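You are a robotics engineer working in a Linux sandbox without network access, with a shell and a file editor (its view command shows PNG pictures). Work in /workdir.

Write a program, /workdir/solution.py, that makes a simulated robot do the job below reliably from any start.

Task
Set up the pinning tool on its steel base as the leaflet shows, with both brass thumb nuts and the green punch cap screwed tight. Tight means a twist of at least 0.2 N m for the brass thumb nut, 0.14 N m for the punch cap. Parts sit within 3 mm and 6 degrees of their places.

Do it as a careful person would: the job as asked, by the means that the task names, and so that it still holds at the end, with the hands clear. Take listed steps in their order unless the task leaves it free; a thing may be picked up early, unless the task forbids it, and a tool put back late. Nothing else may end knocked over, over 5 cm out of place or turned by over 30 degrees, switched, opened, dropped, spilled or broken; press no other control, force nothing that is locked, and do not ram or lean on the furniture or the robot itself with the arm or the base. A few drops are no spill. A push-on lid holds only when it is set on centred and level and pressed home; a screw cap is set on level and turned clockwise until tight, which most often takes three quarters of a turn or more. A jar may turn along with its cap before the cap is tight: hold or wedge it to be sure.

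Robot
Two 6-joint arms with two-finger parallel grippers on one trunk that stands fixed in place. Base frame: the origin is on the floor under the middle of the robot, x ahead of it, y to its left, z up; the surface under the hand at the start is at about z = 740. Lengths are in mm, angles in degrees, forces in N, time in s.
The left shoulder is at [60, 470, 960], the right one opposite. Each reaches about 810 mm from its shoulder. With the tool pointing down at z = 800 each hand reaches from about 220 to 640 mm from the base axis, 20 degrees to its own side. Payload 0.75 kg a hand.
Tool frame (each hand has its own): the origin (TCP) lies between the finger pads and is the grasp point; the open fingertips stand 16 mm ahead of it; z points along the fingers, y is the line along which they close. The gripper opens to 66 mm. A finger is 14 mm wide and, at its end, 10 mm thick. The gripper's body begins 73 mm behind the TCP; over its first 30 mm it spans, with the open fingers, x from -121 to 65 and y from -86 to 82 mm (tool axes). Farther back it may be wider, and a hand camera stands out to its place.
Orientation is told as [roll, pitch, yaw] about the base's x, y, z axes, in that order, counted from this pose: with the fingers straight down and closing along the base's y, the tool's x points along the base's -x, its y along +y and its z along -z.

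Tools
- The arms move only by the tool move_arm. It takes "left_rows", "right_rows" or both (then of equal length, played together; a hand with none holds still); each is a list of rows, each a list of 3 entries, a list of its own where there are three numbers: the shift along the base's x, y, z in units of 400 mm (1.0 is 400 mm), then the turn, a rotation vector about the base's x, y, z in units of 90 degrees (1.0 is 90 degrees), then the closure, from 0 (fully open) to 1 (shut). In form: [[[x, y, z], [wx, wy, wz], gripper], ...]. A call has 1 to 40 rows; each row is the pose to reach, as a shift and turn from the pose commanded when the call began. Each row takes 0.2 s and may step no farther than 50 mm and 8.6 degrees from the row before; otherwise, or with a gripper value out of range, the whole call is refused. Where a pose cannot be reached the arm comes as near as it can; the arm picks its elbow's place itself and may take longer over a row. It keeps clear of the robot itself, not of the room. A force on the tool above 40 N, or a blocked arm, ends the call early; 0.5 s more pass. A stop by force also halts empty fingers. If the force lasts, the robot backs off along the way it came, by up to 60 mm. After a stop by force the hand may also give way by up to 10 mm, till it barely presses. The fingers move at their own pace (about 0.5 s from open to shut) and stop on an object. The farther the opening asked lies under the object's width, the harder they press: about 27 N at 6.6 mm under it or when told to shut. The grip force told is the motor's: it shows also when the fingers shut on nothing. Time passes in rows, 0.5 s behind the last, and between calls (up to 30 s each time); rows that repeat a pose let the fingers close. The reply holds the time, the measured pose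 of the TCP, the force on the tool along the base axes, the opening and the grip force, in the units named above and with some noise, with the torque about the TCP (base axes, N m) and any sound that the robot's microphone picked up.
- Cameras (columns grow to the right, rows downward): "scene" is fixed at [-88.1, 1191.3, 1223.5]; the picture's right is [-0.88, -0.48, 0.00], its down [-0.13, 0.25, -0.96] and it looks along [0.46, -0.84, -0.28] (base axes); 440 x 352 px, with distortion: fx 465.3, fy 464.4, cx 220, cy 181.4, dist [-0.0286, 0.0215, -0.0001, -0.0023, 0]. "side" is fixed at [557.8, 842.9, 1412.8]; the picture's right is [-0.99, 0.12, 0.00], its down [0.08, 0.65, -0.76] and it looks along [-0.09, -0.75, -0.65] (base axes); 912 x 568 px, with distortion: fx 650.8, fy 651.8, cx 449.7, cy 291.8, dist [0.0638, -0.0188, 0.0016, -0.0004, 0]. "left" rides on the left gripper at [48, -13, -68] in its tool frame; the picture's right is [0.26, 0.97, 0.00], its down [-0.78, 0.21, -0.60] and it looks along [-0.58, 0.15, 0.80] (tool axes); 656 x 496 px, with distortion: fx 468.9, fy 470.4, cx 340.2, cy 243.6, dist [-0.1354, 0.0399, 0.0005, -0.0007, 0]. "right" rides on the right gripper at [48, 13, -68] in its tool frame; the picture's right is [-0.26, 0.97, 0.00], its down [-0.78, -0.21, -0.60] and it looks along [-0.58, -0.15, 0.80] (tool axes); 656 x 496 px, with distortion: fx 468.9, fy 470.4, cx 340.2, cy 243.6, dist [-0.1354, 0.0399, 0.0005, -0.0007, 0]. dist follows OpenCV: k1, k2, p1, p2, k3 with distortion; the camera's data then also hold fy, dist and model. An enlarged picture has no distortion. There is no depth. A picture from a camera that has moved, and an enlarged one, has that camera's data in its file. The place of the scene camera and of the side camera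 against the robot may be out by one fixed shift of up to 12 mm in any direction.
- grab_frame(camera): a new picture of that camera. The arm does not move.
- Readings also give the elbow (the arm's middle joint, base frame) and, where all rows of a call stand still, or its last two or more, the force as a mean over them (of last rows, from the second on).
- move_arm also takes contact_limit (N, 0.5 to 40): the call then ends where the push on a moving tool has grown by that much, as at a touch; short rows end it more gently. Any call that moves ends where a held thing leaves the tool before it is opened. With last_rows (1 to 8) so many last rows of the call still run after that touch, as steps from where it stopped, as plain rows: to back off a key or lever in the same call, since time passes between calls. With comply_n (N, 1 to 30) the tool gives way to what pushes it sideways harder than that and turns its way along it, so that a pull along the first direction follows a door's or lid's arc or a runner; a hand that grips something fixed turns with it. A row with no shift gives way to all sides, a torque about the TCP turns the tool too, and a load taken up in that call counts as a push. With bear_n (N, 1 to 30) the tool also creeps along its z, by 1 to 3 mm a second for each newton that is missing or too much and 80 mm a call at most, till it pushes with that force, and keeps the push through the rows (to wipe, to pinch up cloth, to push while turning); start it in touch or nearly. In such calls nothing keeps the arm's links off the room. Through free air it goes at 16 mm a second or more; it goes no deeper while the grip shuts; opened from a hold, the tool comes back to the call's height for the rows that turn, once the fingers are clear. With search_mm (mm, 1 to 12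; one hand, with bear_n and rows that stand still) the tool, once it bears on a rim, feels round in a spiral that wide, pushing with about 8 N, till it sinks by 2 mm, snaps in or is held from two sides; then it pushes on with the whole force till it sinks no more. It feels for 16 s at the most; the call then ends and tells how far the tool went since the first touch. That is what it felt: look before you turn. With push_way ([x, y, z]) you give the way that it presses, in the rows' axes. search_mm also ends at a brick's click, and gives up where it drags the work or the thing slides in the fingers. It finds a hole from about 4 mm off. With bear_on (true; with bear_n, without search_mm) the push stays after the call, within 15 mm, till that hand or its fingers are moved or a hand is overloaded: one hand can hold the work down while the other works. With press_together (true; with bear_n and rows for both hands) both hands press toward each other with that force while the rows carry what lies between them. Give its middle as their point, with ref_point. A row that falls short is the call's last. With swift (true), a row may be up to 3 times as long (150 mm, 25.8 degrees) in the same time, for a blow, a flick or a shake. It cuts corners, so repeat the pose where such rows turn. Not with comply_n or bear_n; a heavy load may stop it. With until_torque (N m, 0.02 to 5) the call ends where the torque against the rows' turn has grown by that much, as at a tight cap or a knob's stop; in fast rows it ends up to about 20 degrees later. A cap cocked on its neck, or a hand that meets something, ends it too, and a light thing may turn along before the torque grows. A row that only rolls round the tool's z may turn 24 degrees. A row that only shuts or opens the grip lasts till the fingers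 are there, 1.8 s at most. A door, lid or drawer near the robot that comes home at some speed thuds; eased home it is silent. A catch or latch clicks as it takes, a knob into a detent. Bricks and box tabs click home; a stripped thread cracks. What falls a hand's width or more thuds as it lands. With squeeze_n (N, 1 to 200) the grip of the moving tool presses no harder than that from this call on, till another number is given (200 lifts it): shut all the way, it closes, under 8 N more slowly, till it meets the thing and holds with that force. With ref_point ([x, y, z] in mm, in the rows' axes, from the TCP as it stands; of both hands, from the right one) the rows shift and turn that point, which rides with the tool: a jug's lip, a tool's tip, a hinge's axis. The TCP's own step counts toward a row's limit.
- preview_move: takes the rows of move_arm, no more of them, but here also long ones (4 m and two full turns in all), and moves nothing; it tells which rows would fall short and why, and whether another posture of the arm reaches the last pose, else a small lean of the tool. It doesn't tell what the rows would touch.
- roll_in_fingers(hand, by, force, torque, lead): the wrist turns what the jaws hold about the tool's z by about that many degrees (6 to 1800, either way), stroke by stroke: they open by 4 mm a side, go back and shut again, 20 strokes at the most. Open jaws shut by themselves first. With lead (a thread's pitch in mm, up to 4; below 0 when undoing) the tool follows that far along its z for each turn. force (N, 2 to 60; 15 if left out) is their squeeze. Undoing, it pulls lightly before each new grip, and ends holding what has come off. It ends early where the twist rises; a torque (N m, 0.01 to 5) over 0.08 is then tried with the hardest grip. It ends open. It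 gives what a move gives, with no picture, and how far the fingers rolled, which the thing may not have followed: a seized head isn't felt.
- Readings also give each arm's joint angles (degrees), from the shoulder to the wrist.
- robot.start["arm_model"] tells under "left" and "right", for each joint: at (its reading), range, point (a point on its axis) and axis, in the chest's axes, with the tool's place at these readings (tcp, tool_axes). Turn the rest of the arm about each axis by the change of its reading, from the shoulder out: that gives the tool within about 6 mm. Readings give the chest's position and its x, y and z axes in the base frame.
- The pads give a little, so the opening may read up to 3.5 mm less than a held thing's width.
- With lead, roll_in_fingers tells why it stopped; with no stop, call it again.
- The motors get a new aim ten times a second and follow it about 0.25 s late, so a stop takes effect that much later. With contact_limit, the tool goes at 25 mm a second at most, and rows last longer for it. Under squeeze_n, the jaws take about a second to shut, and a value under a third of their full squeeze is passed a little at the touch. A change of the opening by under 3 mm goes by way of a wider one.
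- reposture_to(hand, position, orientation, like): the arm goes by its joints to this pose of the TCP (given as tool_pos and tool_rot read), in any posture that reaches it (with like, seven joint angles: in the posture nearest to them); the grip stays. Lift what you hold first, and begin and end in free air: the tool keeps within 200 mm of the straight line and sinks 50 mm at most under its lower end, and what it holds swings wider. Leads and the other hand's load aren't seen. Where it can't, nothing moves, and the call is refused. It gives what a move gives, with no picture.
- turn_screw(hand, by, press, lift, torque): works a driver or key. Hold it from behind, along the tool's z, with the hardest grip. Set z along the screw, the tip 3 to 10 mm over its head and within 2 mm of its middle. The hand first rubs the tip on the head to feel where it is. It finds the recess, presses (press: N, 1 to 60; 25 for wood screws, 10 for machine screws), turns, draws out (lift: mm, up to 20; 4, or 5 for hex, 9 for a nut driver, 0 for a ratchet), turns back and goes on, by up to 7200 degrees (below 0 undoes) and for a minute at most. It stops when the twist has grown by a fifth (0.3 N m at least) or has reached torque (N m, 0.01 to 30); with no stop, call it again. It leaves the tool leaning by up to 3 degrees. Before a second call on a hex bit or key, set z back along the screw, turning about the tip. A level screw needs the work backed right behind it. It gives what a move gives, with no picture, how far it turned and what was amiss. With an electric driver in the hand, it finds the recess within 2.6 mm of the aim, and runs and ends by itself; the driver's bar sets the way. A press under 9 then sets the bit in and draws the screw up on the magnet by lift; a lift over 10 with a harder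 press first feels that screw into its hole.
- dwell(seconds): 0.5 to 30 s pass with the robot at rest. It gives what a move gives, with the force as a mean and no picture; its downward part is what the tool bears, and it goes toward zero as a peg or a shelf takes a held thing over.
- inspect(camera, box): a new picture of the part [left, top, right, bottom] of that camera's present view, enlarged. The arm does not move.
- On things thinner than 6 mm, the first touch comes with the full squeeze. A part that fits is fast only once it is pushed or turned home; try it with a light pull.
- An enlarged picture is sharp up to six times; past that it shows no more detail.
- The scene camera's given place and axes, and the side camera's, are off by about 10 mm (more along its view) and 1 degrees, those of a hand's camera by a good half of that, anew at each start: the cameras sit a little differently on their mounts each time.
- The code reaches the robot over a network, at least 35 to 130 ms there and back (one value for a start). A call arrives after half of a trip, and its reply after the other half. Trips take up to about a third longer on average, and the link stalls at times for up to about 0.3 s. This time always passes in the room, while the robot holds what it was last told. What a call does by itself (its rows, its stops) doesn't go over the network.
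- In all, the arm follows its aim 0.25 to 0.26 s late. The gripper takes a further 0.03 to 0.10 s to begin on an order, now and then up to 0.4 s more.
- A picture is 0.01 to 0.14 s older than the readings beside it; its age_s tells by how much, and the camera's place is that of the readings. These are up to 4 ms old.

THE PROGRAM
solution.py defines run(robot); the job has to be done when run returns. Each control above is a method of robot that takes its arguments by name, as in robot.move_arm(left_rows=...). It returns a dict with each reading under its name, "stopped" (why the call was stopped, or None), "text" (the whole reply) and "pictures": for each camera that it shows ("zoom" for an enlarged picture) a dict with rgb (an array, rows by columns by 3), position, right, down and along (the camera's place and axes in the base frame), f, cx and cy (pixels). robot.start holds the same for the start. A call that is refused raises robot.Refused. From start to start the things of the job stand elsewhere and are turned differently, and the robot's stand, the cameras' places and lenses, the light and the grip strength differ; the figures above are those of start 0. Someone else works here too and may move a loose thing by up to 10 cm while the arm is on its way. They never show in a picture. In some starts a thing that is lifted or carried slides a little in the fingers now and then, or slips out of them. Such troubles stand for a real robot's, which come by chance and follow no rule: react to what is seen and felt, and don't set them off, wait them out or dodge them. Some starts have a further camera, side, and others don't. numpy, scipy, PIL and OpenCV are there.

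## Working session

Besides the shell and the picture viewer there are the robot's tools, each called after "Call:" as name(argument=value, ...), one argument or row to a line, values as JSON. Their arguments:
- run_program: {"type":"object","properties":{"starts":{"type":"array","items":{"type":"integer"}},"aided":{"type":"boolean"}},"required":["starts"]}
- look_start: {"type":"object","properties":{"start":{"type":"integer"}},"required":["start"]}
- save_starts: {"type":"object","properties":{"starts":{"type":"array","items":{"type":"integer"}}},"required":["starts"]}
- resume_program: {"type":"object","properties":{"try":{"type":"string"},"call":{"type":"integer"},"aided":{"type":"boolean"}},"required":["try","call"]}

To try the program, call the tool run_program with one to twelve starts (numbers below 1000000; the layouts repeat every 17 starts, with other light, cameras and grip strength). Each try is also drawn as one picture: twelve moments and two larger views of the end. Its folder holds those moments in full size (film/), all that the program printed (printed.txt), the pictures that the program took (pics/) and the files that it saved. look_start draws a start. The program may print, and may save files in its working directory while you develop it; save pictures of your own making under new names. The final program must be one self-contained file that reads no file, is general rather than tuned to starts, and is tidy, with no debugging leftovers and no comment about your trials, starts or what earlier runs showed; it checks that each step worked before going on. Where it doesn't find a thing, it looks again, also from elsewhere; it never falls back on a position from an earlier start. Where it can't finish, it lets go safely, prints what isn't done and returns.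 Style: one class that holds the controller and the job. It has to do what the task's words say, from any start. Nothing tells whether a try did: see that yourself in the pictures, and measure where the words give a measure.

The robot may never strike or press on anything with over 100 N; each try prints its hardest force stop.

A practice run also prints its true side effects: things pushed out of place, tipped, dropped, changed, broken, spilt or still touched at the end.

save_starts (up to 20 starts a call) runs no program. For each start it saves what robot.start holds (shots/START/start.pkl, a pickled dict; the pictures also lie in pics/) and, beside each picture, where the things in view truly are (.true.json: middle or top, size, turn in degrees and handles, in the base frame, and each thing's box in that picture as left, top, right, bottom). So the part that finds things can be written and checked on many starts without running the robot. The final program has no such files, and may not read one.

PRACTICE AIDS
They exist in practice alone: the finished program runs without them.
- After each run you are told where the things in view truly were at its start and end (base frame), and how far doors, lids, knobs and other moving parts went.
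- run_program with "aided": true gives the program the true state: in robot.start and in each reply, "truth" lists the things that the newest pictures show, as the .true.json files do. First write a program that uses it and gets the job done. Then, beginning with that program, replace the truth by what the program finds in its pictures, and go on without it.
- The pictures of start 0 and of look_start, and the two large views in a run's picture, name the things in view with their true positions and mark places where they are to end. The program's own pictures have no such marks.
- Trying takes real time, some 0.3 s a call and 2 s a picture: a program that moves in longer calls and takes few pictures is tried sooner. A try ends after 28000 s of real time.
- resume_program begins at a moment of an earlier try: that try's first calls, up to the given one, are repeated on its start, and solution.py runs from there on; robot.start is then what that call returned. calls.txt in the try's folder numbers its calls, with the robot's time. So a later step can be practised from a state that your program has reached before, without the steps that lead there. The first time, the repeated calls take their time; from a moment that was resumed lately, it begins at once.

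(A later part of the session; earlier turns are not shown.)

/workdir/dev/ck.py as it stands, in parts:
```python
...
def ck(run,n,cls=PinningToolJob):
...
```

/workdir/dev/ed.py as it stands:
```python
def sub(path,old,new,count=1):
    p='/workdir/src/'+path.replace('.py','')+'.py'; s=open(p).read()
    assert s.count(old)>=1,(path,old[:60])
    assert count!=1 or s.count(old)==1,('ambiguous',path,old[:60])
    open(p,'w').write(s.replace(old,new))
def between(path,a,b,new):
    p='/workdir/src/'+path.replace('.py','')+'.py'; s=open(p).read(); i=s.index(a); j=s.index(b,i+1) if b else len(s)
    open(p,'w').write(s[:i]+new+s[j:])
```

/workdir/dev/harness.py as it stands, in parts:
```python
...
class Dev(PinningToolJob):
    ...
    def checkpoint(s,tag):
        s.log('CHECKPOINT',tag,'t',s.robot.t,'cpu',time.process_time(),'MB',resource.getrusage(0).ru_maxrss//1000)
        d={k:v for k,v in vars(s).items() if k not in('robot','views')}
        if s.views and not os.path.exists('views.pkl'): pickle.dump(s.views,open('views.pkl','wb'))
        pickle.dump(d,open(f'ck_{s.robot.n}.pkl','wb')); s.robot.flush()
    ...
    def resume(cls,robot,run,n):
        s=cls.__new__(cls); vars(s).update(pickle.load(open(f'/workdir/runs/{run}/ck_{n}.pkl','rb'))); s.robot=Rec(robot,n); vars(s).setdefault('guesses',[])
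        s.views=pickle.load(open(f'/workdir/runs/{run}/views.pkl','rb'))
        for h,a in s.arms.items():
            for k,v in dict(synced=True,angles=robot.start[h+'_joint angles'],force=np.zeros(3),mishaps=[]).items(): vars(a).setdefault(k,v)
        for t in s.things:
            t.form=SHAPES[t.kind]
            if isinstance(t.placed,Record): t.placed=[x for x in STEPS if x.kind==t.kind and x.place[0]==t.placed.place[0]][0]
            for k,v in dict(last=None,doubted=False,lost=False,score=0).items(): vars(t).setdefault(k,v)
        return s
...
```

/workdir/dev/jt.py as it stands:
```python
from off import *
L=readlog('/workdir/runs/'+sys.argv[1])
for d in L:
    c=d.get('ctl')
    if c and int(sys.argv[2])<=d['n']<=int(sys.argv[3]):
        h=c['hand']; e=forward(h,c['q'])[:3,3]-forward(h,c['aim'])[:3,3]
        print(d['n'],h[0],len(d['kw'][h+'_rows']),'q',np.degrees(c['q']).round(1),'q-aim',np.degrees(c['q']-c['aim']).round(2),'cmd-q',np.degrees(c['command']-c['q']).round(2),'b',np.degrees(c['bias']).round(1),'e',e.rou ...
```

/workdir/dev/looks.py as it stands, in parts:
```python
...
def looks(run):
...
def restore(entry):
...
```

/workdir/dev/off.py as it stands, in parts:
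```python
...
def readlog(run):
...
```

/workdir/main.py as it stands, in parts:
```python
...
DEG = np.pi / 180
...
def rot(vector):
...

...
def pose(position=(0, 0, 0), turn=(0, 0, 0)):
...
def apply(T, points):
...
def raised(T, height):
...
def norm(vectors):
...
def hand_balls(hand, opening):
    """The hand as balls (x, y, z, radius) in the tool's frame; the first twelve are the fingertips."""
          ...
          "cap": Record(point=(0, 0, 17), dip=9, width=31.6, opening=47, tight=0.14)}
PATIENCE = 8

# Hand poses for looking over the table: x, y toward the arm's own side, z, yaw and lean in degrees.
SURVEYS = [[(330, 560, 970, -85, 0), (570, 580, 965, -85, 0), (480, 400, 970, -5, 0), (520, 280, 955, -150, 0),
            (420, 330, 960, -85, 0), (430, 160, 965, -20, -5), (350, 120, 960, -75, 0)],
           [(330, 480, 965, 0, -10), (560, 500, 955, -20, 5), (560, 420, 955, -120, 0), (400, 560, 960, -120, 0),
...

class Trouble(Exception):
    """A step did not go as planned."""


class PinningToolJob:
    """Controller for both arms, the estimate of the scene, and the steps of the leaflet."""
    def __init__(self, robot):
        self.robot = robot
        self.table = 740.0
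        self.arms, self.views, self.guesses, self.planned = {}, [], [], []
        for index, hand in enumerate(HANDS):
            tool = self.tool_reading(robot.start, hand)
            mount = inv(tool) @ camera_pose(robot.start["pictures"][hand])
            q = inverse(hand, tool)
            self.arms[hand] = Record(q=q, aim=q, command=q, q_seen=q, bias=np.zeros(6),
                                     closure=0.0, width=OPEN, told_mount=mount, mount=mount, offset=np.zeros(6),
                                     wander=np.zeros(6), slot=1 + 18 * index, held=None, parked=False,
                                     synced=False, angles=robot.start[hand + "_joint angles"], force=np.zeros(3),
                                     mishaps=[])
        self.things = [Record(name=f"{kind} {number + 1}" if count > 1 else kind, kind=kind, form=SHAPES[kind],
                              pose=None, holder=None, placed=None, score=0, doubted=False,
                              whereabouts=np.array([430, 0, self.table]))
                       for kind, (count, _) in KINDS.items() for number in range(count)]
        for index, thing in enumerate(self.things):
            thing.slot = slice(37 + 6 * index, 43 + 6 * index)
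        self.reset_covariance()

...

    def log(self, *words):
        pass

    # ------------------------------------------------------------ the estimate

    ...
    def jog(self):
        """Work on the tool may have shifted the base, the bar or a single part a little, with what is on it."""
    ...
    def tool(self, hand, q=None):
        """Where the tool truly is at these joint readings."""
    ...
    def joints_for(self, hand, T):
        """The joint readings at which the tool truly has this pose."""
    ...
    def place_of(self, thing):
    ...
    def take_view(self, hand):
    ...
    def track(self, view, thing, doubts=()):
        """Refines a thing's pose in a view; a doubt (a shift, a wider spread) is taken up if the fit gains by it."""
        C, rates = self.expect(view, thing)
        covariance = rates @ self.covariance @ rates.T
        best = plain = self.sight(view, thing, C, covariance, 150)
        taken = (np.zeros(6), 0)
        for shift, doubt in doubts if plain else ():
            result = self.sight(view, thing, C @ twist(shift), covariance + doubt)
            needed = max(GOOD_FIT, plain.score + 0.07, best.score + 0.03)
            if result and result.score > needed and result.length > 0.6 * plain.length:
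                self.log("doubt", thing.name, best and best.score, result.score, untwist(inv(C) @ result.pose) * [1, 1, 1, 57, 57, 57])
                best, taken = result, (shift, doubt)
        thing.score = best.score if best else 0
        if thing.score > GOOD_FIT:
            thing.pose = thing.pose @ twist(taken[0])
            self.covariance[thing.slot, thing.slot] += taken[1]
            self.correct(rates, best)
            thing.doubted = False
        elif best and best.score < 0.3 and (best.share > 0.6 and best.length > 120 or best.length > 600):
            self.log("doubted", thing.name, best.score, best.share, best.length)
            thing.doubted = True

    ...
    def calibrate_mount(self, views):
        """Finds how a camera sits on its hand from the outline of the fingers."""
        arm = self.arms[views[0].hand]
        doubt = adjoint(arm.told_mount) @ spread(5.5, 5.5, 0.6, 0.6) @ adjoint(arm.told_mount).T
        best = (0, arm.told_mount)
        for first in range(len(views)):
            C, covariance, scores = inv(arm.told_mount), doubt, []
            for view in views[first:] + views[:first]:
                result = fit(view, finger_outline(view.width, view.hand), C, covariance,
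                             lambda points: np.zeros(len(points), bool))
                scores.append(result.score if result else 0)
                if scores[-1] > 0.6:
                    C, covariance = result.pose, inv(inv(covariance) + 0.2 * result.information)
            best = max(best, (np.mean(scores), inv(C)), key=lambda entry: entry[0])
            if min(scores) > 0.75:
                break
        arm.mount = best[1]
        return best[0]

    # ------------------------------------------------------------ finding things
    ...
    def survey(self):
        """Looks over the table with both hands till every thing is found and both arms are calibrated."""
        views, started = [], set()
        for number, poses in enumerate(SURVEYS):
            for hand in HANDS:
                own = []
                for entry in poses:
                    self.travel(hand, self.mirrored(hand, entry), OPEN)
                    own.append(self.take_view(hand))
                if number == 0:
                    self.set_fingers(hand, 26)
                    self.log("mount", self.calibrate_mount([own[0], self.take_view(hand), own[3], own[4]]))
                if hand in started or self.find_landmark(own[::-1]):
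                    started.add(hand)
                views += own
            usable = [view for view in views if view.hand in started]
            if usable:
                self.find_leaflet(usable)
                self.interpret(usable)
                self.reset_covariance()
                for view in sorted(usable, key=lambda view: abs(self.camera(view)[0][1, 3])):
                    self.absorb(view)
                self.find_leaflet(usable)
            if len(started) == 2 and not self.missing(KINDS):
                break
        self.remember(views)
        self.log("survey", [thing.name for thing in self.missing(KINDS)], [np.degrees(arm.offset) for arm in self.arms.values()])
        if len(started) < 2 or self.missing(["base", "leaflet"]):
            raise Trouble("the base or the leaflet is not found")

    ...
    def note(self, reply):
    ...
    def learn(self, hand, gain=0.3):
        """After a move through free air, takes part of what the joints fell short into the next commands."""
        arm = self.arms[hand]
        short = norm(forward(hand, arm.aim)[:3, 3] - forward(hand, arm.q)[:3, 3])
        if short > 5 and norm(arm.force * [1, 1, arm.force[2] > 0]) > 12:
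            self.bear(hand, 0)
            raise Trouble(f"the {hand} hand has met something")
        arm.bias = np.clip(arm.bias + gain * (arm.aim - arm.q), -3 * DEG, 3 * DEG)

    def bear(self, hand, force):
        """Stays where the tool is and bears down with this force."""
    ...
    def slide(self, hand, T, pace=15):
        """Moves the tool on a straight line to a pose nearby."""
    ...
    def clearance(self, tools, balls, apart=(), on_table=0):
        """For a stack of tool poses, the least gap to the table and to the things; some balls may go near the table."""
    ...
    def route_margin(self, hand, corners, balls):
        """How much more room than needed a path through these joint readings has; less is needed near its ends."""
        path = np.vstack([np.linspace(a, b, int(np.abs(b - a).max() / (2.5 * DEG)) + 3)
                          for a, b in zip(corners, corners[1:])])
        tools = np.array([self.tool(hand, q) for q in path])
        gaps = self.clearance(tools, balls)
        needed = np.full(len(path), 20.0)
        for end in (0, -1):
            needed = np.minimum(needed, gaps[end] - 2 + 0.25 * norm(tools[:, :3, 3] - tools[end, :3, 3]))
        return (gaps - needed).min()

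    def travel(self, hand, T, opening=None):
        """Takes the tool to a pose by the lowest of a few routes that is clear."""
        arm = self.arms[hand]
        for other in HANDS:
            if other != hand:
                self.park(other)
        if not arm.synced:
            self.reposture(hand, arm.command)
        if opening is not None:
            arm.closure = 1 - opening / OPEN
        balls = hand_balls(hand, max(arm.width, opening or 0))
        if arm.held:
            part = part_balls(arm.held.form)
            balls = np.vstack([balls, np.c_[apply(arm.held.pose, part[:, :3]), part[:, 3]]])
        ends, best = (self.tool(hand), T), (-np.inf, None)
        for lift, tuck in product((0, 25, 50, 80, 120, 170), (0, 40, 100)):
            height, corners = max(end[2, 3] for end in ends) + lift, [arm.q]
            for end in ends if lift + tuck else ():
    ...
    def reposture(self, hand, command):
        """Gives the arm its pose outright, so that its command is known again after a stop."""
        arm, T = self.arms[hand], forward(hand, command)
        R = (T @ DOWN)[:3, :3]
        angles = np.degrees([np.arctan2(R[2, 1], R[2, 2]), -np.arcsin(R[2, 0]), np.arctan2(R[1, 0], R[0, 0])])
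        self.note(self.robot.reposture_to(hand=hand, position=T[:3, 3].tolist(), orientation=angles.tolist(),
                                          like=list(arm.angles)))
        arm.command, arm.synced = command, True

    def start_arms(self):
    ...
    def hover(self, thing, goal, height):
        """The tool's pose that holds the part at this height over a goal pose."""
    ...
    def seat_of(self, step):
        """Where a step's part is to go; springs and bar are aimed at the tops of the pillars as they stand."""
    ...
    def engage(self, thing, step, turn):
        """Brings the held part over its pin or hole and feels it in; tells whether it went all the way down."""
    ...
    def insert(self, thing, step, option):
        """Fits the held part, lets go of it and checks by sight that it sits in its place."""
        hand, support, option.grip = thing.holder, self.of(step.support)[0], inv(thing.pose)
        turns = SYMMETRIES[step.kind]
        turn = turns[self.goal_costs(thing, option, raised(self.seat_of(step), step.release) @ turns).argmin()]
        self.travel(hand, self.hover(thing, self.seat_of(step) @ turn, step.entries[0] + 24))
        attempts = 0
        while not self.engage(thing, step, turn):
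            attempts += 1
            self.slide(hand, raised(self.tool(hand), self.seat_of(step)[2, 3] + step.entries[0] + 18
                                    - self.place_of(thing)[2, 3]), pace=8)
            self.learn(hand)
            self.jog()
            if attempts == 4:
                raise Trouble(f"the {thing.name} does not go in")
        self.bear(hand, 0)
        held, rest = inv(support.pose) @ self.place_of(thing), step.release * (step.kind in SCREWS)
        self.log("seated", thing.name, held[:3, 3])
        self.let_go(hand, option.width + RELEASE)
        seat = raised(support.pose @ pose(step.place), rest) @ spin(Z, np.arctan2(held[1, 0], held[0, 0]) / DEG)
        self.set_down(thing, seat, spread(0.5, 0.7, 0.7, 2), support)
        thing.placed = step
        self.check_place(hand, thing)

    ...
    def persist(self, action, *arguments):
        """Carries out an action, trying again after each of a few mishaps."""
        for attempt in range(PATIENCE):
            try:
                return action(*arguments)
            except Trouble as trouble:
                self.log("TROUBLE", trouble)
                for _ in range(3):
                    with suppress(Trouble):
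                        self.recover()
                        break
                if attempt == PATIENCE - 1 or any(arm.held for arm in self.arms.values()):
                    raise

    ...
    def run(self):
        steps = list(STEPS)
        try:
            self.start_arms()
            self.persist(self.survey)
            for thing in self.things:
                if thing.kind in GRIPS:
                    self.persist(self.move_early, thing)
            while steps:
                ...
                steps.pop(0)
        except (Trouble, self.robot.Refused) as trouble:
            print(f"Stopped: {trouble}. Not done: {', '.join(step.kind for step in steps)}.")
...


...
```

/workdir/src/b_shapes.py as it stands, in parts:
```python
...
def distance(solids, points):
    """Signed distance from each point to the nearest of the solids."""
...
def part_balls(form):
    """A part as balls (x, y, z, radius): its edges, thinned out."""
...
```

```bash
cd /workdir/dev; python3 jt.py 025_start31 36 64 | cut -c1-230; grep -n "" ../runs/025_start31/log.txt | awk -F'[: ]' '$2>=35 && $2<=75' | cut -c1-160 | grep -v find
```

```text
36 r 17 q [-17.1 -20.4 118.    0.5  84.6 -16.2] q-aim [-0.25 -0.35 -0.29  0.1   0.17 -0.1 ] cmd-q [-0.06 -0.79  0.03 -0.04  0.02  0.34] b [-0.   0.1 -0.3 -0.   0.1 -0.1] e [ 0.1 -0.7  3. ] z 1022.8 F [1.7, -1.0, 1.1] w 25.8
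37 l 34 q [-54.8  57.3  56.7  44.7  42.8 -66.5] q-aim [-0.02 -0.28  0.55 -0.19 -0.13  0.01] cmd-q [ 0.37 -0.39 -0.71  0.14 -0.07 -0.24] b [ 0.1  0.2 -0.1 -0.1 -0.1  0.1] e [-1.5  0.8 -0.5] z 802.5 F [-0.6, 1.3, 0.2] w 66.0
39 l 4 q [-52.9  64.5  47.1  42.7  43.4 -62.8] q-aim [ 0.2  -0.26 -0.02 -0.61 -0.02  0.36] cmd-q [ 0.16 -0.37 -1.22  0.5  -0.03  0.01] b [ 0.1  0.3 -0.3 -0.1 -0.1  0.1] e [1.1 0.5 2.3] z 777.7 F [-2.7, 2.8, 1.1] w 66.0
40 l 1 q [-53.   65.   46.5  43.   43.7 -62.6] q-aim [ 0.    0.27 -0.6   0.39  0.26  0.23] cmd-q [-0.27 -0.82 -0.63  0.11 -0.29 -0.22] b [ 0.   0.3 -0.3  0.1 -0.1 -0. ] e [ 1.7 -0.3  1.2] z 776.6 F [-2.4, 2.3, 2.0] w 66.0
41 l 1 q [-53.1  64.9  46.8  43.2  43.7 -62.8] q-aim [-0.03  0.08 -0.1   0.17 -0.   -0.18] cmd-q [-0.23 -2.01 -0.05 -0.06 -0.29 -0.03] b [ 0.   0.2 -0.1  0.  -0.1 -0.1] e [ 0.2 -0.3  0. ] z 775.5 F [1.8, -2.3, -1.6] w 66.0
43 l 4 q [-52.8  67.9  41.3  41.7  44.2 -60.8] q-aim [-0.4  -0.7  -0.29 -0.1  -0.12  0.12] cmd-q [ 0.71  0.03 -0.74  0.01 -0.01  0.12] b [ 0.   0.2 -0.1 -0.  -0.1 -0.1] e [-1.4 -6.7 10.2] z 773.7 F [-4.7, 3.4, 6.1] w 66.0
44 l 1 q [-52.8  68.   41.4  42.2  44.1 -60.8] q-aim [-0.47 -0.55 -0.36  0.46 -0.11 -0.  ] cmd-q [ 0.9   0.08  0.32 -0.46  0.11  0.12] b [ 0.1  0.4  0.  -0.  -0.1 -0.1] e [-1.1 -6.8  9.7] z 773.2 F [-0.8, -3.7, 7.5] w 65.3
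45 l 1 q [-52.8  68.   41.5  42.3  43.9 -60.4] q-aim [-0.41 -0.52 -0.43  0.08 -0.17  0.39] cmd-q [ 0.98  0.22  0.5  -0.54  0.28 -0.27] b [ 0.3  0.6  0.1 -0.1 -0.1 -0.1] e [-1.1 -6.9  9.3] z 772.8 F [-1.3, -2.6, 10.4] w 65.9
46 l 1 q [-52.8  67.7  42.1  42.7  43.5 -60.4] q-aim [-0.42 -0.68 -0.01  0.36 -0.44 -0.01] cmd-q [ 1.11  0.54  0.2  -0.91  0.71 -0.26] b [ 0.4  0.8  0.2 -0.2 -0.  -0.2] e [-1.3 -6.7  9.2] z 772.6 F [-0.2, -2.2, 9.9] w 65.4
47 l 1 q [-52.8  67.8  41.9  42.5  43.7 -60.2] q-aim [-0.41 -0.45 -0.66 -0.14  0.21  0.17] cmd-q [ 1.22  0.51  0.86 -0.77  0.5  -0.43] b [ 0.5  1.   0.2 -0.3  0.1 -0.2] e [-1.1 -6.3  9.3] z 772.7 F [-0.3, -3.2, 10.3] w 65.4
48 l 6 q [-52.4  67.8  41.7  42.1  44.7 -60.5] q-aim [ 0.02 -0.47 -0.89 -0.6   1.24 -0.1 ] cmd-q [ 0.23 -0.44  0.17 -0.31 -0.53 -0.16] b [ 0.7  1.1  0.4 -0.2  0.1 -0.3] e [ 1.9 -0.4  9.5] z 772.9 F [-1.2, 1.3, 5.3] w 0.0
49 l 3 q [-52.8  67.7  41.7  42.   43.9 -60.3] q-aim [-0.46 -0.48 -0.84 -0.71  0.4   0.08] cmd-q [ 1.14 -0.45 -0.11 -0.2   0.31 -0.34] b [ 0.7  1.1  0.4 -0.2  0.1 -0.3] e [-2.1 -7.2  9.9] z 773.3 F [-0.2, -1.4, 3.9] w 65.4
50 l 4 q [-51.9  65.9  43.2  40.1  46.  -58.4] q-aim [ 0.92  1.51  0.51 -0.43  0.16 -0.18] cmd-q [ 0.22 -2.63 -0.12  0.14 -0.11  0.22] b [ 0.7  1.1  0.4 -0.2  0.1 -0.3] e [  2.9  13.2 -22.2] z 781.3 F [2.3, -2.9, -1.8] w 65.7
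51 l 3 q [-51.9  63.9  44.2  38.3  48.3 -56.3] q-aim [-0.01  1.18  0.58 -0.3   0.09 -0.02] cmd-q [ 0.23 -2.73 -0.34  0.13 -0.08  0.12] b [ 0.4  0.6  0.3 -0.1  0.  -0.2] e [ -4.2   4.4 -18.3] z 793.2 F [2.4, -1.3, -2.1] w 65.7
52 l 2 q [-55.6  58.1  60.   52.7  40.4 -75.1] q-aim [ 0.04  1.24 -0.27 -0.75  0.29 -0.02] cmd-q [ 0.06 -2.73  0.53  0.7  -0.37 -0.48] b [ 0.4  0.6  0.3 -0.1  0.  -0.2] e [ -2.1   3.2 -13.6] z 785.3 F [3.2, -4.0, -1.8] w 65.7
54 l 6 q [-52.1  60.9  57.6  52.9  34.6 -69.5] q-aim [ 0.35 -0.09  0.38  0.14  0.27 -0.19] cmd-q [ 0.3  -0.51 -0.96 -0.09 -0.45  0.3 ] b [ 0.4  0.3  0.4  0.1 -0.1 -0.2] e [ 2.2  5.1 -1.4] z 772.0 F [-1.8, 3.6, 0.5] w 65.8
55 l 1 q [-52.3  61.3  56.9  52.6  34.6 -69.1] q-aim [ 0.26  0.22 -0.08 -0.3   0.03  0.44] cmd-q [-0.28 -0.8  -0.61  0.21 -0.47 -0.15] b [ 0.3  0.3  0.3  0.1 -0.2 -0.1] e [ 1.6  2.5 -2.5] z 770.9 F [-2.7, 2.9, 0.9] w 65.5
56 l 1 q [-52.5  61.4  56.9  52.6  34.6 -69. ] q-aim [ 0.04  0.26 -0.07 -0.03  0.01  0.04] cmd-q [-0.14 -2.2   0.31  0.24 -0.48 -0.19] b [ 0.2  0.2  0.3  0.2 -0.2 -0.3] e [ 0.   0.8 -2.6] z 770.8 F [1.8, -2.6, -1.0] w 65.5
57 l 1 q [-52.5  61.3  57.3  52.8  34.3 -69.1] q-aim [ 0.02  0.2   0.37  0.28 -0.27 -0.12] cmd-q [-0.13 -2.22 -0.12 -0.04 -0.21 -0.06] b [ 0.2  0.2  0.3  0.2 -0.2 -0.3] e [-1.   1.3 -4.2] z 769.2 F [2.8, -3.0, -1.7] w 65.5
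58 l 1 q [-52.4  61.3  57.   52.4  34.5 -68.9] q-aim [ 0.05  0.31 -0.2  -0.43  0.16  0.25] cmd-q [-0.17 -2.39 -0.56  0.39 -0.36 -0.31] b [ 0.2  0.1  0.2  0.1 -0.1 -0.2] e [-0.2  0.9 -3. ] z 770.4 F [0.7, -0.7, -1.8] w 65.5
60 l 4 q [-51.3  63.9  53.2  51.   33.9 -66.7] q-aim [ 0.14 -0.31  0.32  0.35 -0.09 -0.58] cmd-q [ 0.29 -0.58 -1.02 -0.2  -0.15  0.56] b [ 0.2 -0.   0.3  0.2 -0.1 -0.3] e [1.4 1.3 2.2] z 764.2 F [-2.5, 3.2, 1.6] w 65.5
61 l 1 q [-51.4  64.   53.1  51.1  33.9 -66.5] q-aim [ 0.1  -0.22  0.11  0.03  0.03  0.14] cmd-q [-0.27 -0.58 -0.9  -0.23 -0.19  0.41] b [ 0.1  0.1  0.2  0.1 -0.1 -0.1] e [1.  0.8 2. ] z 764.0 F [-2.2, 1.4, 1.9] w 65.5
62 l 1 q [-51.4  64.   53.1  51.   33.8 -66.5] q-aim [ 0.08 -0.23  0.14 -0.01 -0.06  0.05] cmd-q [-0.28 -0.5  -0.96 -0.22 -0.13  0.36] b [ 0.1  0.2  0.1  0.1 -0.1 -0.2] e [0.7 0.4 1.9] z 763.9 F [-1.8, 2.0, 1.0] w 65.5
63 l 1 q [-51.5  64.2  53.1  51.2  33.8 -66.7] q-aim [-0.03 -0.01  0.12  0.17 -0.01 -0.23] cmd-q [-0.19 -0.65 -0.99 -0.39 -0.12  0.59] b [ 0.1  0.2  0.1  0.1 -0.1 -0.2] e [-0.4  0.2 -0.4] z 761.6 F [-1.4, 3.0, 1.1] w 65.5
64 l 1 q [-51.4  64.2  53.   51.3  33.5 -66.6] q-aim [ 0.1   0.04 -0.02  0.04 -0.37 -0.51] cmd-q [ 0.25 -0.7  -0.88 -0.43  0.25  0.67] b [ 0.1  0.2  0.   0.1 -0.1 -0.1] e [ 0.8 -0.4 -0. ] z 762.0 F [-0.8, 1.4, 1.8] w 65.5
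17:35 mount 0.95
30:35 doubted punch 0.18 1.00 171.51
31:35 survey [] [array([ 2.05, -0.1 , -0.02, -3.5 ,  1.23, -4.06]), array([ 0.62,  0.02, -0.06, -0.44, -2.51, -0.19])]
32:35 TRUTH [('base', [433.0, -40.0, 768.0], -100.0, 0, [740.0, 796.0]), ('nest', [584.0, -3.0, 746.0], -8.0, 0, [740.0, 752.0]), ('bush', [493.0, 101.0, 752.0]
33:35 CHECKPOINT survey t 60.00 cpu 32.31 MB 272
34:35 plan nest left 25.21 False [-52.55  68.48  41.58  41.75  44.42 -60.92]
35:35 travel right [ 300. -540. 1020.] 0 0 134.92
36:36 travel left [526.49   8.79 797.62] 0 40 2.00
37:38 look {'nest': (0.8), 'nut 1': (0.76), 'nut 2': (0.81)}
38:41 steer 2 0.38
39:42 look {'nest': (0.8), 'nut 1': (0.68)}
40:47 steer 4 11.38
41:48 gripped nest 0.00 58
42:50 TROUBLE the fingers did not close on the nest
43:50 TRUTH [('base', [433.0, -40.0, 768.0], -100.0, 0, [740.0, 796.0]), ('nest', [586.0, 1.0, 746.0], -12.0, 0, [740.0, 752.0]), ('bush', [493.0, 101.0, 752.0]
44:50 CHECKPOINT recover t 116.50 cpu 41.35 MB 272
45:51 plan nest left 31.40 False [-53.07  67.36  46.13  49.7   40.91 -68.65]
46:51 travel left [523.67   9.1  794.89] 0 0 1.97
47:53 doubt nest 0.33 0.78 [ 1.7   3.65  0.19 -0.03 -0.24 -4.51]
48:53 look {'rack': (0.78), 'base': (0.86), 'nest': (0.78), 'nut 1': (0.77), 'nut 2': (0.69)}
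49:58 steer 4 3.17
50:59 doubt nest 0.61 0.71 [ 0.46  0.82  0.01 -0.16  0.13 -0.6 ]
51:59 look {'base': (1.0), 'nest': (0.71), 'nut 1': (0.7)}
52:64 steer 4 0.96
53:65 gripped nest 57.30 58
54:66 travel left [438.09  -9.1  812.25] 80 0 2.00
55:68 look {'base': (0.91), 'nest': (0.81)}
56:69 steer 0 1.43
57:70 steer 0 1.35
58:71 look {'base': (0.74), 'nest': (0.82)}
59:71   align 0 [-1.08  0.16] -0.60
60:72   align 1 [0.76 0.08] -0.33
61:72 seat [433.6  -37.76 759.68] part [ 0.2  -0.73 13.38 -0.03  0.18 -0.45]
62:73   lower 0 5.09 [-1.32 -0.19] [-2.6, 1.5, 0.5]
63:74   lower 0 3.10 [-0.19 -0.67] [-4.4, 6.2, 5.1]
64:75   lower 0 -0.55 [-0.15 -0.02] [0.0, -0.6, 0.2]
```

```bash
cd /workdir/dev; grep -n "" ../runs/025_start20/log.txt | awk -F'[: ]' '($2>=666 && $2<=668) || ($2>=683 && $2<=705)' | cut -c1-150 | grep -v "lower\|steer\|align"; python3 - <<'E'
from ck import *
job=ck('025_start20',675); bar=job.of('bar')[0]; step=[s for s in STEPS if s.kind=='bar'][0]
T=job.hover(bar,job.seat_of(step),54); hand='left'; arm=job.arms[hand]
print(np.degrees(arm.q),np.degrees(job.joints_for(hand,T)))
balls=hand_balls(hand,arm.width); part=part_balls(bar.form); pb=np.c_[apply(bar.pose,part[:,:3]),part[:,3]]
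ends=(job.tool(hand),T)
for lift,tuck in product((0,50,120,170),(0,100)):
    height, corners = max(end[2, 3] for end in ends) + lift, [arm.q]
    for end in ends if lift + tuck else ():
        inward = (SHOULDER[hand] - end[:3, 3]) * [1, 1, 0]
        q = job.joints_for(hand, pose(inward / norm(inward) * tuck + (height - end[2, 3]) * Z) @ end)
        corners.append(np.clip(q, JOINT_LOW - 4 * DEG, JOINT_HIGH + 4 * DEG))
    corners.append(job.joints_for(hand, T))
    path = np.vstack([np.linspace(a, b, 7) for a, b in zip(corners, corners[1:])]); tools=np.array([job.tool(hand,q) for q in path])
    print(lift,tuck,job.clearance(tools,balls).round(),job.clearance(tools,pb).round(),sep='\n')
E
```

```text
592:667 plan bar left 0.83 False [-63.83  55.61  58.52  -8.52  63.81  89.43]
593:667 travel right [ 300. -540. 1020.] 0 0 2.00
594:668 travel left [287.85 -36.57 807.78] 0 40 13.38
610:686 plan bar left 1.89 False [-65.22  55.88  57.78  -4.17  64.44 -93.2 ]
611:686 travel left [285.72 -38.13 807.56] 0 0 1.66
612:689 look {'base': (0.86), 'nest': (0.88), 'spring 2': (0.69), 'bar': (0.81)}
614:693 look {'base': (0.89), 'bar': (0.79)}
616:698 gripped bar 43.70 44
617:699 travel left [399.71  66.7  872.02] 170 100 -7.82
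618:702 look {'nest': (0.83), 'bar': (0.68)}
621:705 look {'nest': (0.86), 'bar': (0.68)}
[-63.84  54.52  57.3   -8.62  67.23  89.88] [-52.39  36.2   71.99   6.76  64.97 -51.98]
0
0
[20. 36. 45. 50. 46. 52. 69.]
[ 8.  4. -8. -4.  1.  9. 22.]
0
100
[20. 39. 44. 43. 42. 40. 35. 35. 45. 37. 38. 50. 42. 49. 49. 41. 39. 43. 50. 60. 69.]
[  8.   3.  -2.  -9. -16. -10.   3.   3.   3.  36.  18.  18.  27.  49.  49.  39.  30.  25.  24.  23.  22.]
50
0
[ 20.  44.  58.  67.  75.  83.  96.  96. 108. 123. 142. 135. 128. 125. 125. 117.  89.  83.  78.  73.  69.]
[  8.   9.  10.  10.  11.  31.  54.  54.  69.  77.  77.  76.  73. 107. 107.  63.  55.  46.  38.  30.  22.]
50
100
[ 20.  48.  50.  53.  54.  60.  71.  71.  76.  84.  96. 112. 116. 113. 113. 107. 103.  66.  64.  65.  69.]
[ 8.  4. -1. -8. 10. 32. 53. 53. 49. 67. 67. 66. 72. 83. 83. 74. 62. 52. 42. 32. 22.]
120
0
[ 20.  53.  68.  79.  93. 116. 142. 142. 153. 165. 180. 199. 221. 239. 239. 219. 199. 133. 114.  78.  69.]
[  8.  10.  12.  16.  46.  80. 114. 114. 121. 147. 172. 167. 169. 172. 172. 159. 136. 117.  61.  41.  22.]
120
100
[ 20.  52.  60.  67.  85. 110. 136. 136. 139. 144. 150. 161. 175. 193. 193. 192. 192. 131. 113.  75.  69.]
[  8.   5.  -0.  22.  58.  91. 123. 123. 119. 126. 144. 138. 136. 139. 139. 131. 125. 121.  67.  45.  22.]
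170
0
[ 20.  50.  61.  68.  80. 102. 130. 130. 146. 164. 186. 211. 242. 268. 268. 249. 230. 203. 129.  82.  69.]
[  8.   7.   4.   6.  36.  65.  96.  96. 111. 138. 183. 189. 198. 202. 202. 182. 163. 142. 114.  49.  22.]
170
100
[ 20.  54.  66.  83. 114. 149. 185. 185. 187. 191. 195. 203. 215. 230. 230. 221. 212. 206. 129.  82.  69.]
[  8.   6.   3.  47.  91. 133. 173. 173. 170. 173. 190. 186. 183. 185. 185. 167. 152. 138. 117.  53.  22.]
```

```bash
cd /workdir/dev; python3 - <<'E'
from looks import *
L=readlog('/workdir/runs/026_start8')
for d in L:
    if 74<=d['n']<=88:
        print(d['n'],d['name'],d.get('t'),d.get('left_tool_pos'),d.get('left_ft_force'),d.get('left_width'),[(t['centre'],t['tilt']) for t in d.get('truth',[]) if 'spring' in t['name']],[l for l in d['text'].split('\n') if 'sound' in l or 'thud' in l or 'heard' in l])
E={e[0]:e for e in looks('026_start8')}
job,v=restore(E[83]); s2=job.of('spring')[1]; print(s2.pose[:3,3])
q0=None
for d in L:
    if 75<=d['n']<=87 and 'ctl' in d:
        q=d['ctl']['q']
        if q0 is not None:
            tools=np.array([job.tool('left',x) for x in np.linspace(q0,q,12)]); b=hand_balls('left',36)
            pts=apply(tools,b[:,:3]); g=distance(s2.form.solids,apply(inv(s2.pose),pts))-b[:,3]
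            print(d['n'],g.min(1).round(),g.min(0).argmin(),np.degrees(q).round())
        q0=q
E
```

```text
74 move_arm 122.2 [414.7, 342.0, 774.8] [0.4, 0.7, 0.5] 36.0 [([410.0, 345.0, 760.0], 0), ([463.0, 336.0, 760.0], 0)] []
75 grab_frame None None None None [([410.0, 345.0, 760.0], 0), ([463.0, 336.0, 760.0], 0)] []
76 move_arm 124.9 [433.2, 336.5, 817.8] [0.2, -0.2, -1.3] 36.0 [([410.0, 345.0, 760.0], 0), ([463.0, 336.0, 760.0], 0)] []
77 move_arm 129.8 [394.0, 340.7, 824.2] [-1.4, -0.6, -0.3] 36.0 [([410.0, 345.0, 760.0], 0), ([463.0, 336.0, 760.0], 0)] []
78 move_arm 130.6 [392.5, 340.7, 823.4] [1.5, 0.7, 2.0] 36.0 [([410.0, 345.0, 760.0], 0), ([463.0, 336.0, 760.0], 0)] []
79 grab_frame None None None None [([410.0, 345.0, 760.0], 0), ([463.0, 336.0, 760.0], 0)] []
80 move_arm 131.8 [401.8, 341.7, 799.8] [-1.4, 0.2, 0.6] 36.0 [([410.0, 345.0, 760.0], 0), ([463.0, 336.0, 760.0], 0)] []
81 grab_frame None None None None [([410.0, 345.0, 760.0], 0), ([463.0, 336.0, 760.0], 0)] []
82 move_arm 133.0 [408.8, 340.6, 779.4] [-1.6, 1.0, 1.4] 36.0 [([410.0, 345.0, 760.0], 0), ([463.0, 336.0, 760.0], 0)] []
83 grab_frame None None None None [([410.0, 345.0, 760.0], 0), ([463.0, 336.0, 760.0], 0)] []
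84 move_arm 135.7 [393.1, 341.0, 824.2] [1.2, -0.3, -2.5] 36.0 [([410.0, 345.0, 760.0], 0), ([463.0, 336.0, 760.0], 0)] []
85 move_arm 138.0 [465.4, 335.6, 824.3] [-2.6, 0.7, 0.4] 36.0 [([410.0, 345.0, 760.0], 0), ([422.0, 405.0, 750.0], 90)] []
86 move_arm 138.8 [465.7, 335.3, 823.7] [-2.6, 0.5, 1.0] 36.0 [([410.0, 345.0, 760.0], 0), ([422.0, 405.0, 750.0], 90)] []
87 grab_frame None None None None [([410.0, 345.0, 760.0], 0), ([422.0, 405.0, 750.0], 90)] []
88 move_arm 140.3 [463.9, 334.6, 798.8] [0.6, 0.3, 1.2] 36.0 [([410.0, 345.0, 760.0], 0), ([422.0, 405.0, 750.0], 90)] []
[459.68 334.47 739.62]
77 [32. 33. 31. 29. 28. 28. 30. 33. 37. 43. 50. 60.] 0 [-26.   9. 133.  24.  20. -48.]
78 [60. 60. 60. 60. 60. 60. 60. 60. 60. 60. 60. 60.] 0 [-26.   9. 133.  25.  21. -50.]
80 [60. 58. 57. 55. 53. 51. 50. 48. 47. 45. 44. 43.] 0 [-25.  14. 132.  29.  17. -53.]
82 [43. 42. 41. 40. 39. 38. 38. 37. 36. 36. 35. 35.] 0 [-25.  19. 131.  36.  14. -59.]
84 [35. 36. 37. 38. 40. 42. 44. 47. 50. 53. 57. 60.] 0 [-26.   9. 133.  25.  21. -49.]
85 [60. 53. 46. 40. 35. 32. 30. 28. 28. 28. 29. 31.] 0 [-19.  26. 101.   1.  52. -20.]
86 [31. 31. 31. 31. 31. 31. 31. 31. 31. 31. 30. 30.] 2 [-19.  26. 101.   1.  52. -20.]
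```

```bash
cd /workdir; grep -H "TROUBLE" runs/02[015]_start*/log.txt | sed 's/runs.//; s/.log.txt//' | cut -c1-130
```

```text
020_start0:555 TROUBLE the punch is out of reach
020_start0:556 TROUBLE the punch is out of reach
020_start0:556 TROUBLE the punch is out of reach
020_start0:556 TROUBLE the punch is out of reach
020_start0:556 TROUBLE the punch is out of reach
020_start0:556 TROUBLE the punch is out of reach
020_start1:105 TROUBLE the left arm was stopped: stopped in row 7 (left hand): the held thing left the tool; the commanded pose is
020_start1:175 TROUBLE the bush is not found
020_start1:243 TROUBLE the bush is not found
020_start1:311 TROUBLE the bush is not found
020_start1:384 TROUBLE the bush is not found
020_start1:456 TROUBLE the bush is not found
020_start2:588 TROUBLE the punch is not seen in the fingers
020_start2:591 TROUBLE the punch is not seen in the fingers
020_start2:595 TROUBLE the punch is not seen in the fingers
020_start2:599 TROUBLE the punch is not seen in the fingers
020_start2:603 TROUBLE the punch is not seen in the fingers
020_start2:607 TROUBLE the punch is not seen in the fingers
020_start2:611 TROUBLE the punch is not seen in the fingers
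020_start2:615 TROUBLE the punch is not seen in the fingers
020_start2:619 TROUBLE the punch is not seen in the fingers
020_start2:623 TROUBLE the punch is not seen in the fingers
020_start2:627 TROUBLE the punch is not seen in the fingers
020_start2:631 TROUBLE the punch is not seen in the fingers
020_start3:564 TROUBLE the right hand has met something
020_start3:567 TROUBLE the right hand has met something
020_start3:572 TROUBLE the right hand has met something
020_start3:583 TROUBLE the right hand has met something
020_start3:586 TROUBLE the right hand has met something
020_start5:119 TROUBLE the clamp 1 is not seen in the fingers
020_start5:123 TROUBLE the clamp 1 is not seen in the fingers
020_start5:127 TROUBLE the clamp 1 is not seen in the fingers
020_start5:131 TROUBLE the clamp 1 is not seen in the fingers
020_start5:135 TROUBLE the clamp 1 is not seen in the fingers
020_start5:139 TROUBLE the clamp 1 is not seen in the fingers
020_start5:143 TROUBLE the clamp 1 is not seen in the fingers
020_start5:147 TROUBLE the clamp 1 is not seen in the fingers
020_start5:151 TROUBLE the clamp 1 is not seen in the fingers
020_start5:155 TROUBLE the clamp 1 is not seen in the fingers
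020_start5:159 TROUBLE the clamp 1 is not seen in the fingers
020_start5:163 TROUBLE the clamp 1 is not seen in the fingers
020_start7:200 TROUBLE the left arm was stopped: stopped in row 10 (left hand): the held thing left the tool; the commanded pose i
020_start7:562 TROUBLE the pillar 2 is not seen in the fingers
020_start7:566 TROUBLE the pillar 2 is not seen in the fingers
020_start7:570 TROUBLE the pillar 2 is not seen in the fingers
020_start7:574 TROUBLE the pillar 2 is not seen in the fingers
020_start7:578 TROUBLE the pillar 2 is not seen in the fingers
020_start7:582 TROUBLE the pillar 2 is not seen in the fingers
020_start7:586 TROUBLE the pillar 2 is not seen in the fingers
020_start7:590 TROUBLE the pillar 2 is not seen in the fingers
020_start7:594 TROUBLE the pillar 2 is not seen in the fingers
020_start7:598 TROUBLE the pillar 2 is not seen in the fingers
020_start7:602 TROUBLE the pillar 2 is not seen in the fingers
020_start7:606 TROUBLE the pillar 2 is not seen in the fingers
021_start10:207 TROUBLE the left hand has met something
021_start11:65 TROUBLE the left arm was stopped: stopped in row 12 (left hand): the held thing left the tool; the commanded pose i
021_start11:155 TROUBLE the nest is not found
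021_start11:227 TROUBLE the nest is not found
021_start11:307 TROUBLE the nest is not found
021_start11:380 TROUBLE the nest is not found
021_start11:453 TROUBLE the nest is not found
021_start12:369 TROUBLE the left hand has met something
021_start12:621 TROUBLE the punch does not sit in its place
021_start12:633 TROUBLE the fingers did not close on the punch
021_start12:643 TROUBLE the fingers did not close on the punch
021_start12:652 TROUBLE the fingers did not close on the punch
021_start12:661 TROUBLE the fingers did not close on the punch
021_start12:670 TROUBLE the fingers did not close on the punch
021_start13:601 TROUBLE the left arm was stopped: stopped in row 19 (left hand): the held thing left the tool; the commanded pose 
021_start14:47 TROUBLE the base is not where it was
021_start14:78 TROUBLE the left arm was stopped: stopped in row 9 (left hand): the held thing left the tool; the commanded pose is
021_start14:504 TROUBLE the left arm was stopped: stopped in row 14 (left hand): the held thing left the tool; the commanded pose 
021_start14:567 TROUBLE the pillar 1 is out of reach
021_start14:567 TROUBLE the pillar 1 is out of reach
021_start14:567 TROUBLE the pillar 1 is out of reach
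021_start14:567 TROUBLE the pillar 1 is out of reach
021_start14:567 TROUBLE the pillar 1 is out of reach
021_start8:250 TROUBLE the nut 2 is not where it was
021_start8:397 TROUBLE the left arm was stopped: stopped in row 7 (left hand): the held thing left the tool; the commanded pose is
021_start8:473 TROUBLE the pillar 1 is out of reach
021_start8:474 TROUBLE the pillar 1 is out of reach
021_start8:475 TROUBLE the pillar 1 is out of reach
021_start8:475 TROUBLE the pillar 1 is out of reach
021_start8:475 TROUBLE the pillar 1 is out of reach
021_start8:475 TROUBLE the pillar 1 is out of reach
025_start17:578 TROUBLE the spring 1 does not go in
025_start17:791 TROUBLE the cap does not go in
025_start17:876 TROUBLE the cap does not go in
025_start19:118 TROUBLE the clamp 2 is not where it was
025_start19:159 TROUBLE the right arm was stopped: stopped in row 10 (right hand): the held thing left the tool; the commanded pos
025_start20:184 TROUBLE the right arm was stopped: stopped in row 10 (right hand): the held thing left the tool; the commanded pos
025_start20:226 TROUBLE the nut 2 is not where it was
025_start20:587 TROUBLE the spring 1 does not sit in its place
025_start20:675 TROUBLE no clear way for the left hand
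025_start21:160 TROUBLE the right arm was stopped: stopped in row 3 (right hand): the held thing left the tool; the commanded pose
025_start28:39 TROUBLE the nest is not where it was
025_start28:719 TROUBLE the cap does not go in
025_start31:50 TROUBLE the fingers did not close on the nest
025_start31:88 TROUBLE the left arm was stopped: stopped in row 10 (left hand): the held thing left the tool; the commanded pose i
```

```bash
cd /workdir/dev; cat > e_tmp.py <<'E'
from ed import *
sub('d_job','''PATIENCE = 8
''','''PATIENCE = 8
# Sideways offsets of the successive tries at feeling a part in.
FEELS = [pose(reach * rot(angle * DEG * Z) @ X) for reach, angle in (
    (0, 0), (0, 0), (1.6, 0), (1.6, 120), (1.6, 240), (2.6, 60), (2.6, 180), (2.6, 300))]
''')
between('h_work','''        attempts = 0
''','''        self.bear(hand, 0)
        held, rest''','''        for feel in FEELS:
            if self.engage(thing, step, feel @ turn):
                break
            rise = self.seat_of(step)[2, 3] + step.entries[0] + 18 - self.place_of(thing)[2, 3]
            self.slide(hand, raised(self.tool(hand), rise), pace=8)
            self.learn(hand)
            self.jog()
        else:
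            raise Trouble(f"the {thing.name} does not go in")
''')
sub('d_job','''        for shift, doubt in doubts if plain else ():''','''        settled = not plain or (plain.score > 0.77 and thing.placed and thing.form.round)
        for shift, doubt in () if settled else doubts:''')
sub('f_move','''        return (gaps - needed).min()''','''        return ((gaps - needed) * np.where(gaps > 5, 0.4, 1)).min()''')
sub('f_move','''        self.note(self.robot.reposture_to(hand=hand, position=T[:3, 3].tolist(), orientation=angles.tolist(),
                                          like=list(arm.angles)))
        arm.command, arm.synced = command, True
''','''        self.note(self.robot.reposture_to(hand=hand, position=T[:3, 3].tolist(), orientation=angles.tolist(),
                                          like=list(arm.angles)))
        arm.command, arm.synced = command, True
''')
sub('f_move','''        if not arm.synced:
            self.reposture(hand, arm.command)
''','''        if not arm.synced:
            with suppress(self.robot.Refused):
                self.reposture(hand, arm.command)
''')
E
python3 e_tmp.py; cd ..; python3 dev/build.py; cat dev/build.py dev/attrs.py; python3 dev/attrs.py | grep -v top
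```

```text
import glob
open('/workdir/main.py','w').write(''.join(open(f).read() for f in sorted(glob.glob('/workdir/src/*.py'))))
import re
s=open('/workdir/main.py').read()
defs=set(re.findall(r'def (\w+)',s))
print('undefined methods:',{m for m in re.findall(r'self\.(\w+)\(',s)}-defs)
print('unused:',[d for d in defs if len(re.findall(r'\b'+d+r'\b',s))==1])
import symtable,builtins,sys; sys.path.insert(0,'/workdir'); import main
def walk(t):
    for x in t.get_symbols():
        if x.is_global() and x.is_referenced() and not hasattr(main,x.get_name()) and not hasattr(builtins,x.get_name()): print('undefined',x.get_name(),t.get_name())
    for c in t.get_children(): walk(c)
walk(symtable.symtable(s,'m','exec'))
print('long lines',[i+1 for i,l in enumerate(s.split('\n')) if len(l)>120], len(s.split('\n')))
undefined methods: set()
unused: ['__init__']
long lines [262, 588, 814, 946, 979, 1082, 1123, 1152, 1464, 1467, 1662, 1759, 1850, 1909, 1928] 1983
```

```bash
cd /workdir/dev; cat > e_tmp.py <<'E'
from ed import *
import glob,re
sub('d_job','''class Trouble(Exception):
    """A step did not go as planned."""


''','')
for f in glob.glob('/workdir/src/*.py'):
    s=open(f).read(); open(f,'w').write(s.replace('raise Trouble(','raise RuntimeError('))
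sub('d_job','''        self.robot = robot
''','''        self.robot = robot
        self.troubles = (RuntimeError, ValueError, robot.Refused)
''')
sub('h_work','except Trouble as trouble:','except self.troubles as trouble:')
sub('h_work','with suppress(Trouble):','with suppress(*self.troubles):')
sub('h_work','except (Trouble, self.robot.Refused) as trouble:','except self.troubles as trouble:',2)
sub('e_find','''self.log("mount", self.calibrate_mount([own[0], self.take_view(hand), own[3], own[4]]))''','''self.calibrate_mount([own[0], self.take_view(hand), own[3], own[4]])''')
sub('d_job','''        arm.mount = best[1]
        return best[0]
''','''        arm.mount = best[1]
        self.log("mount", best[0])
''')
sub('h_work','self.log("TROUBLE", trouble)','self.log("TROUBLE", trouble, type(trouble) is not RuntimeError and __import__("traceback").format_exc() or "")')
E
python3 e_tmp.py; sed -i 's/^import main$/import main\nTrouble=RuntimeError/' harness.py; sed -i "s/vars(s).setdefault('guesses',\[\])$/vars(s).setdefault('guesses',[]); s.troubles=(RuntimeError,ValueError,robot.Refused)/; s/if k not in('robot','views')/if k not in('robot','views','troubles')/" harness.py; grep -n "troubles" harness.py | cut -c1-80
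cat > final.py <<'E'
# strips the logging from main.py -> /workdir/final.py
import re,sys
s=open('/workdir/main.py').read()
s=s.replace('''    def log(self, *words):
        pass

''','')
s=''.join(l for l in s.splitlines(True) if not l.strip().startswith('self.log(') and not l.rstrip().endswith('# DEV'))
assert 'log(' not in s
compile(s,'x','exec'); open('/workdir/final.py','w').write(s)
for i,l in enumerate(s.split('\n')):
    if len(l)>120: print(i+1,l)
print(len(s.split('\n')),'lines')
E
cd ..; python3 dev/build.py; python3 dev/final.py; grep -n Trouble main.py; python3 -m pyflakes final.py 2>&1 | head
```

```text
59:        d={k:v for k,v in vars(s).items() if k not in('robot','views','troubl
64:        s=cls.__new__(cls); vars(s).update(pickle.load(open(f'/workdir/runs/{
262             normals *= np.sign(((anchors - (tip + base).mean(0) / 2) * normals).sum(1))[:, None] / norm(normals)[:, None]
588 SYMMETRIES = {kind: np.array([spin(Z, yaw) for yaw in range(0, 360, 15 if form.round else 180 if kind == "clamp" else 360)])
937                 finds += [self.judge(thing, peak.pose, views, tilted) for tilted in (True, False)[:2 - bool(peak.height)]]
970         self.views += [Record(**{**vars(view), "field": None, "colours": {"mat": view.colours["mat"]}}) for view in views]
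1447         ring = np.array([reach * share * rot(angle * DEG * Z)[:2, 0] for share in (0.5, 1) for angle in range(0, 360, 30)])
1450         free = (bare.mean(1) > 0.9) & (self.clearance(spots, np.array([[0, 0, 10, reach], [0, 0, 100, 0]]), [thing], 1) > 4)
1643             aim[[0, 3, 5]] = np.where(np.abs(aim - arm.q) < np.radians([0.15, 0, 0, 0.4, 0, 0.4]), arm.q, aim)[[0, 3, 5]]
1737         while not (self.look(hand, thing, spread(0.5, 6, 2, 4), spread(4, 6, 12, 10)) and self.sits(thing, thing.placed)):
1820             seat = min(self.seat_of(clamp.placed) @ SYMMETRIES["clamp"], key=lambda T: norm(T[:3, 0] - clamp.pose[:3, 0]))
1878             if thing.kind in GRIPS and not thing.placed and (thing.kind == kind if thing.pose is None else thing.doubted):
1950 lines
python3.13: No module named pyflakes
```

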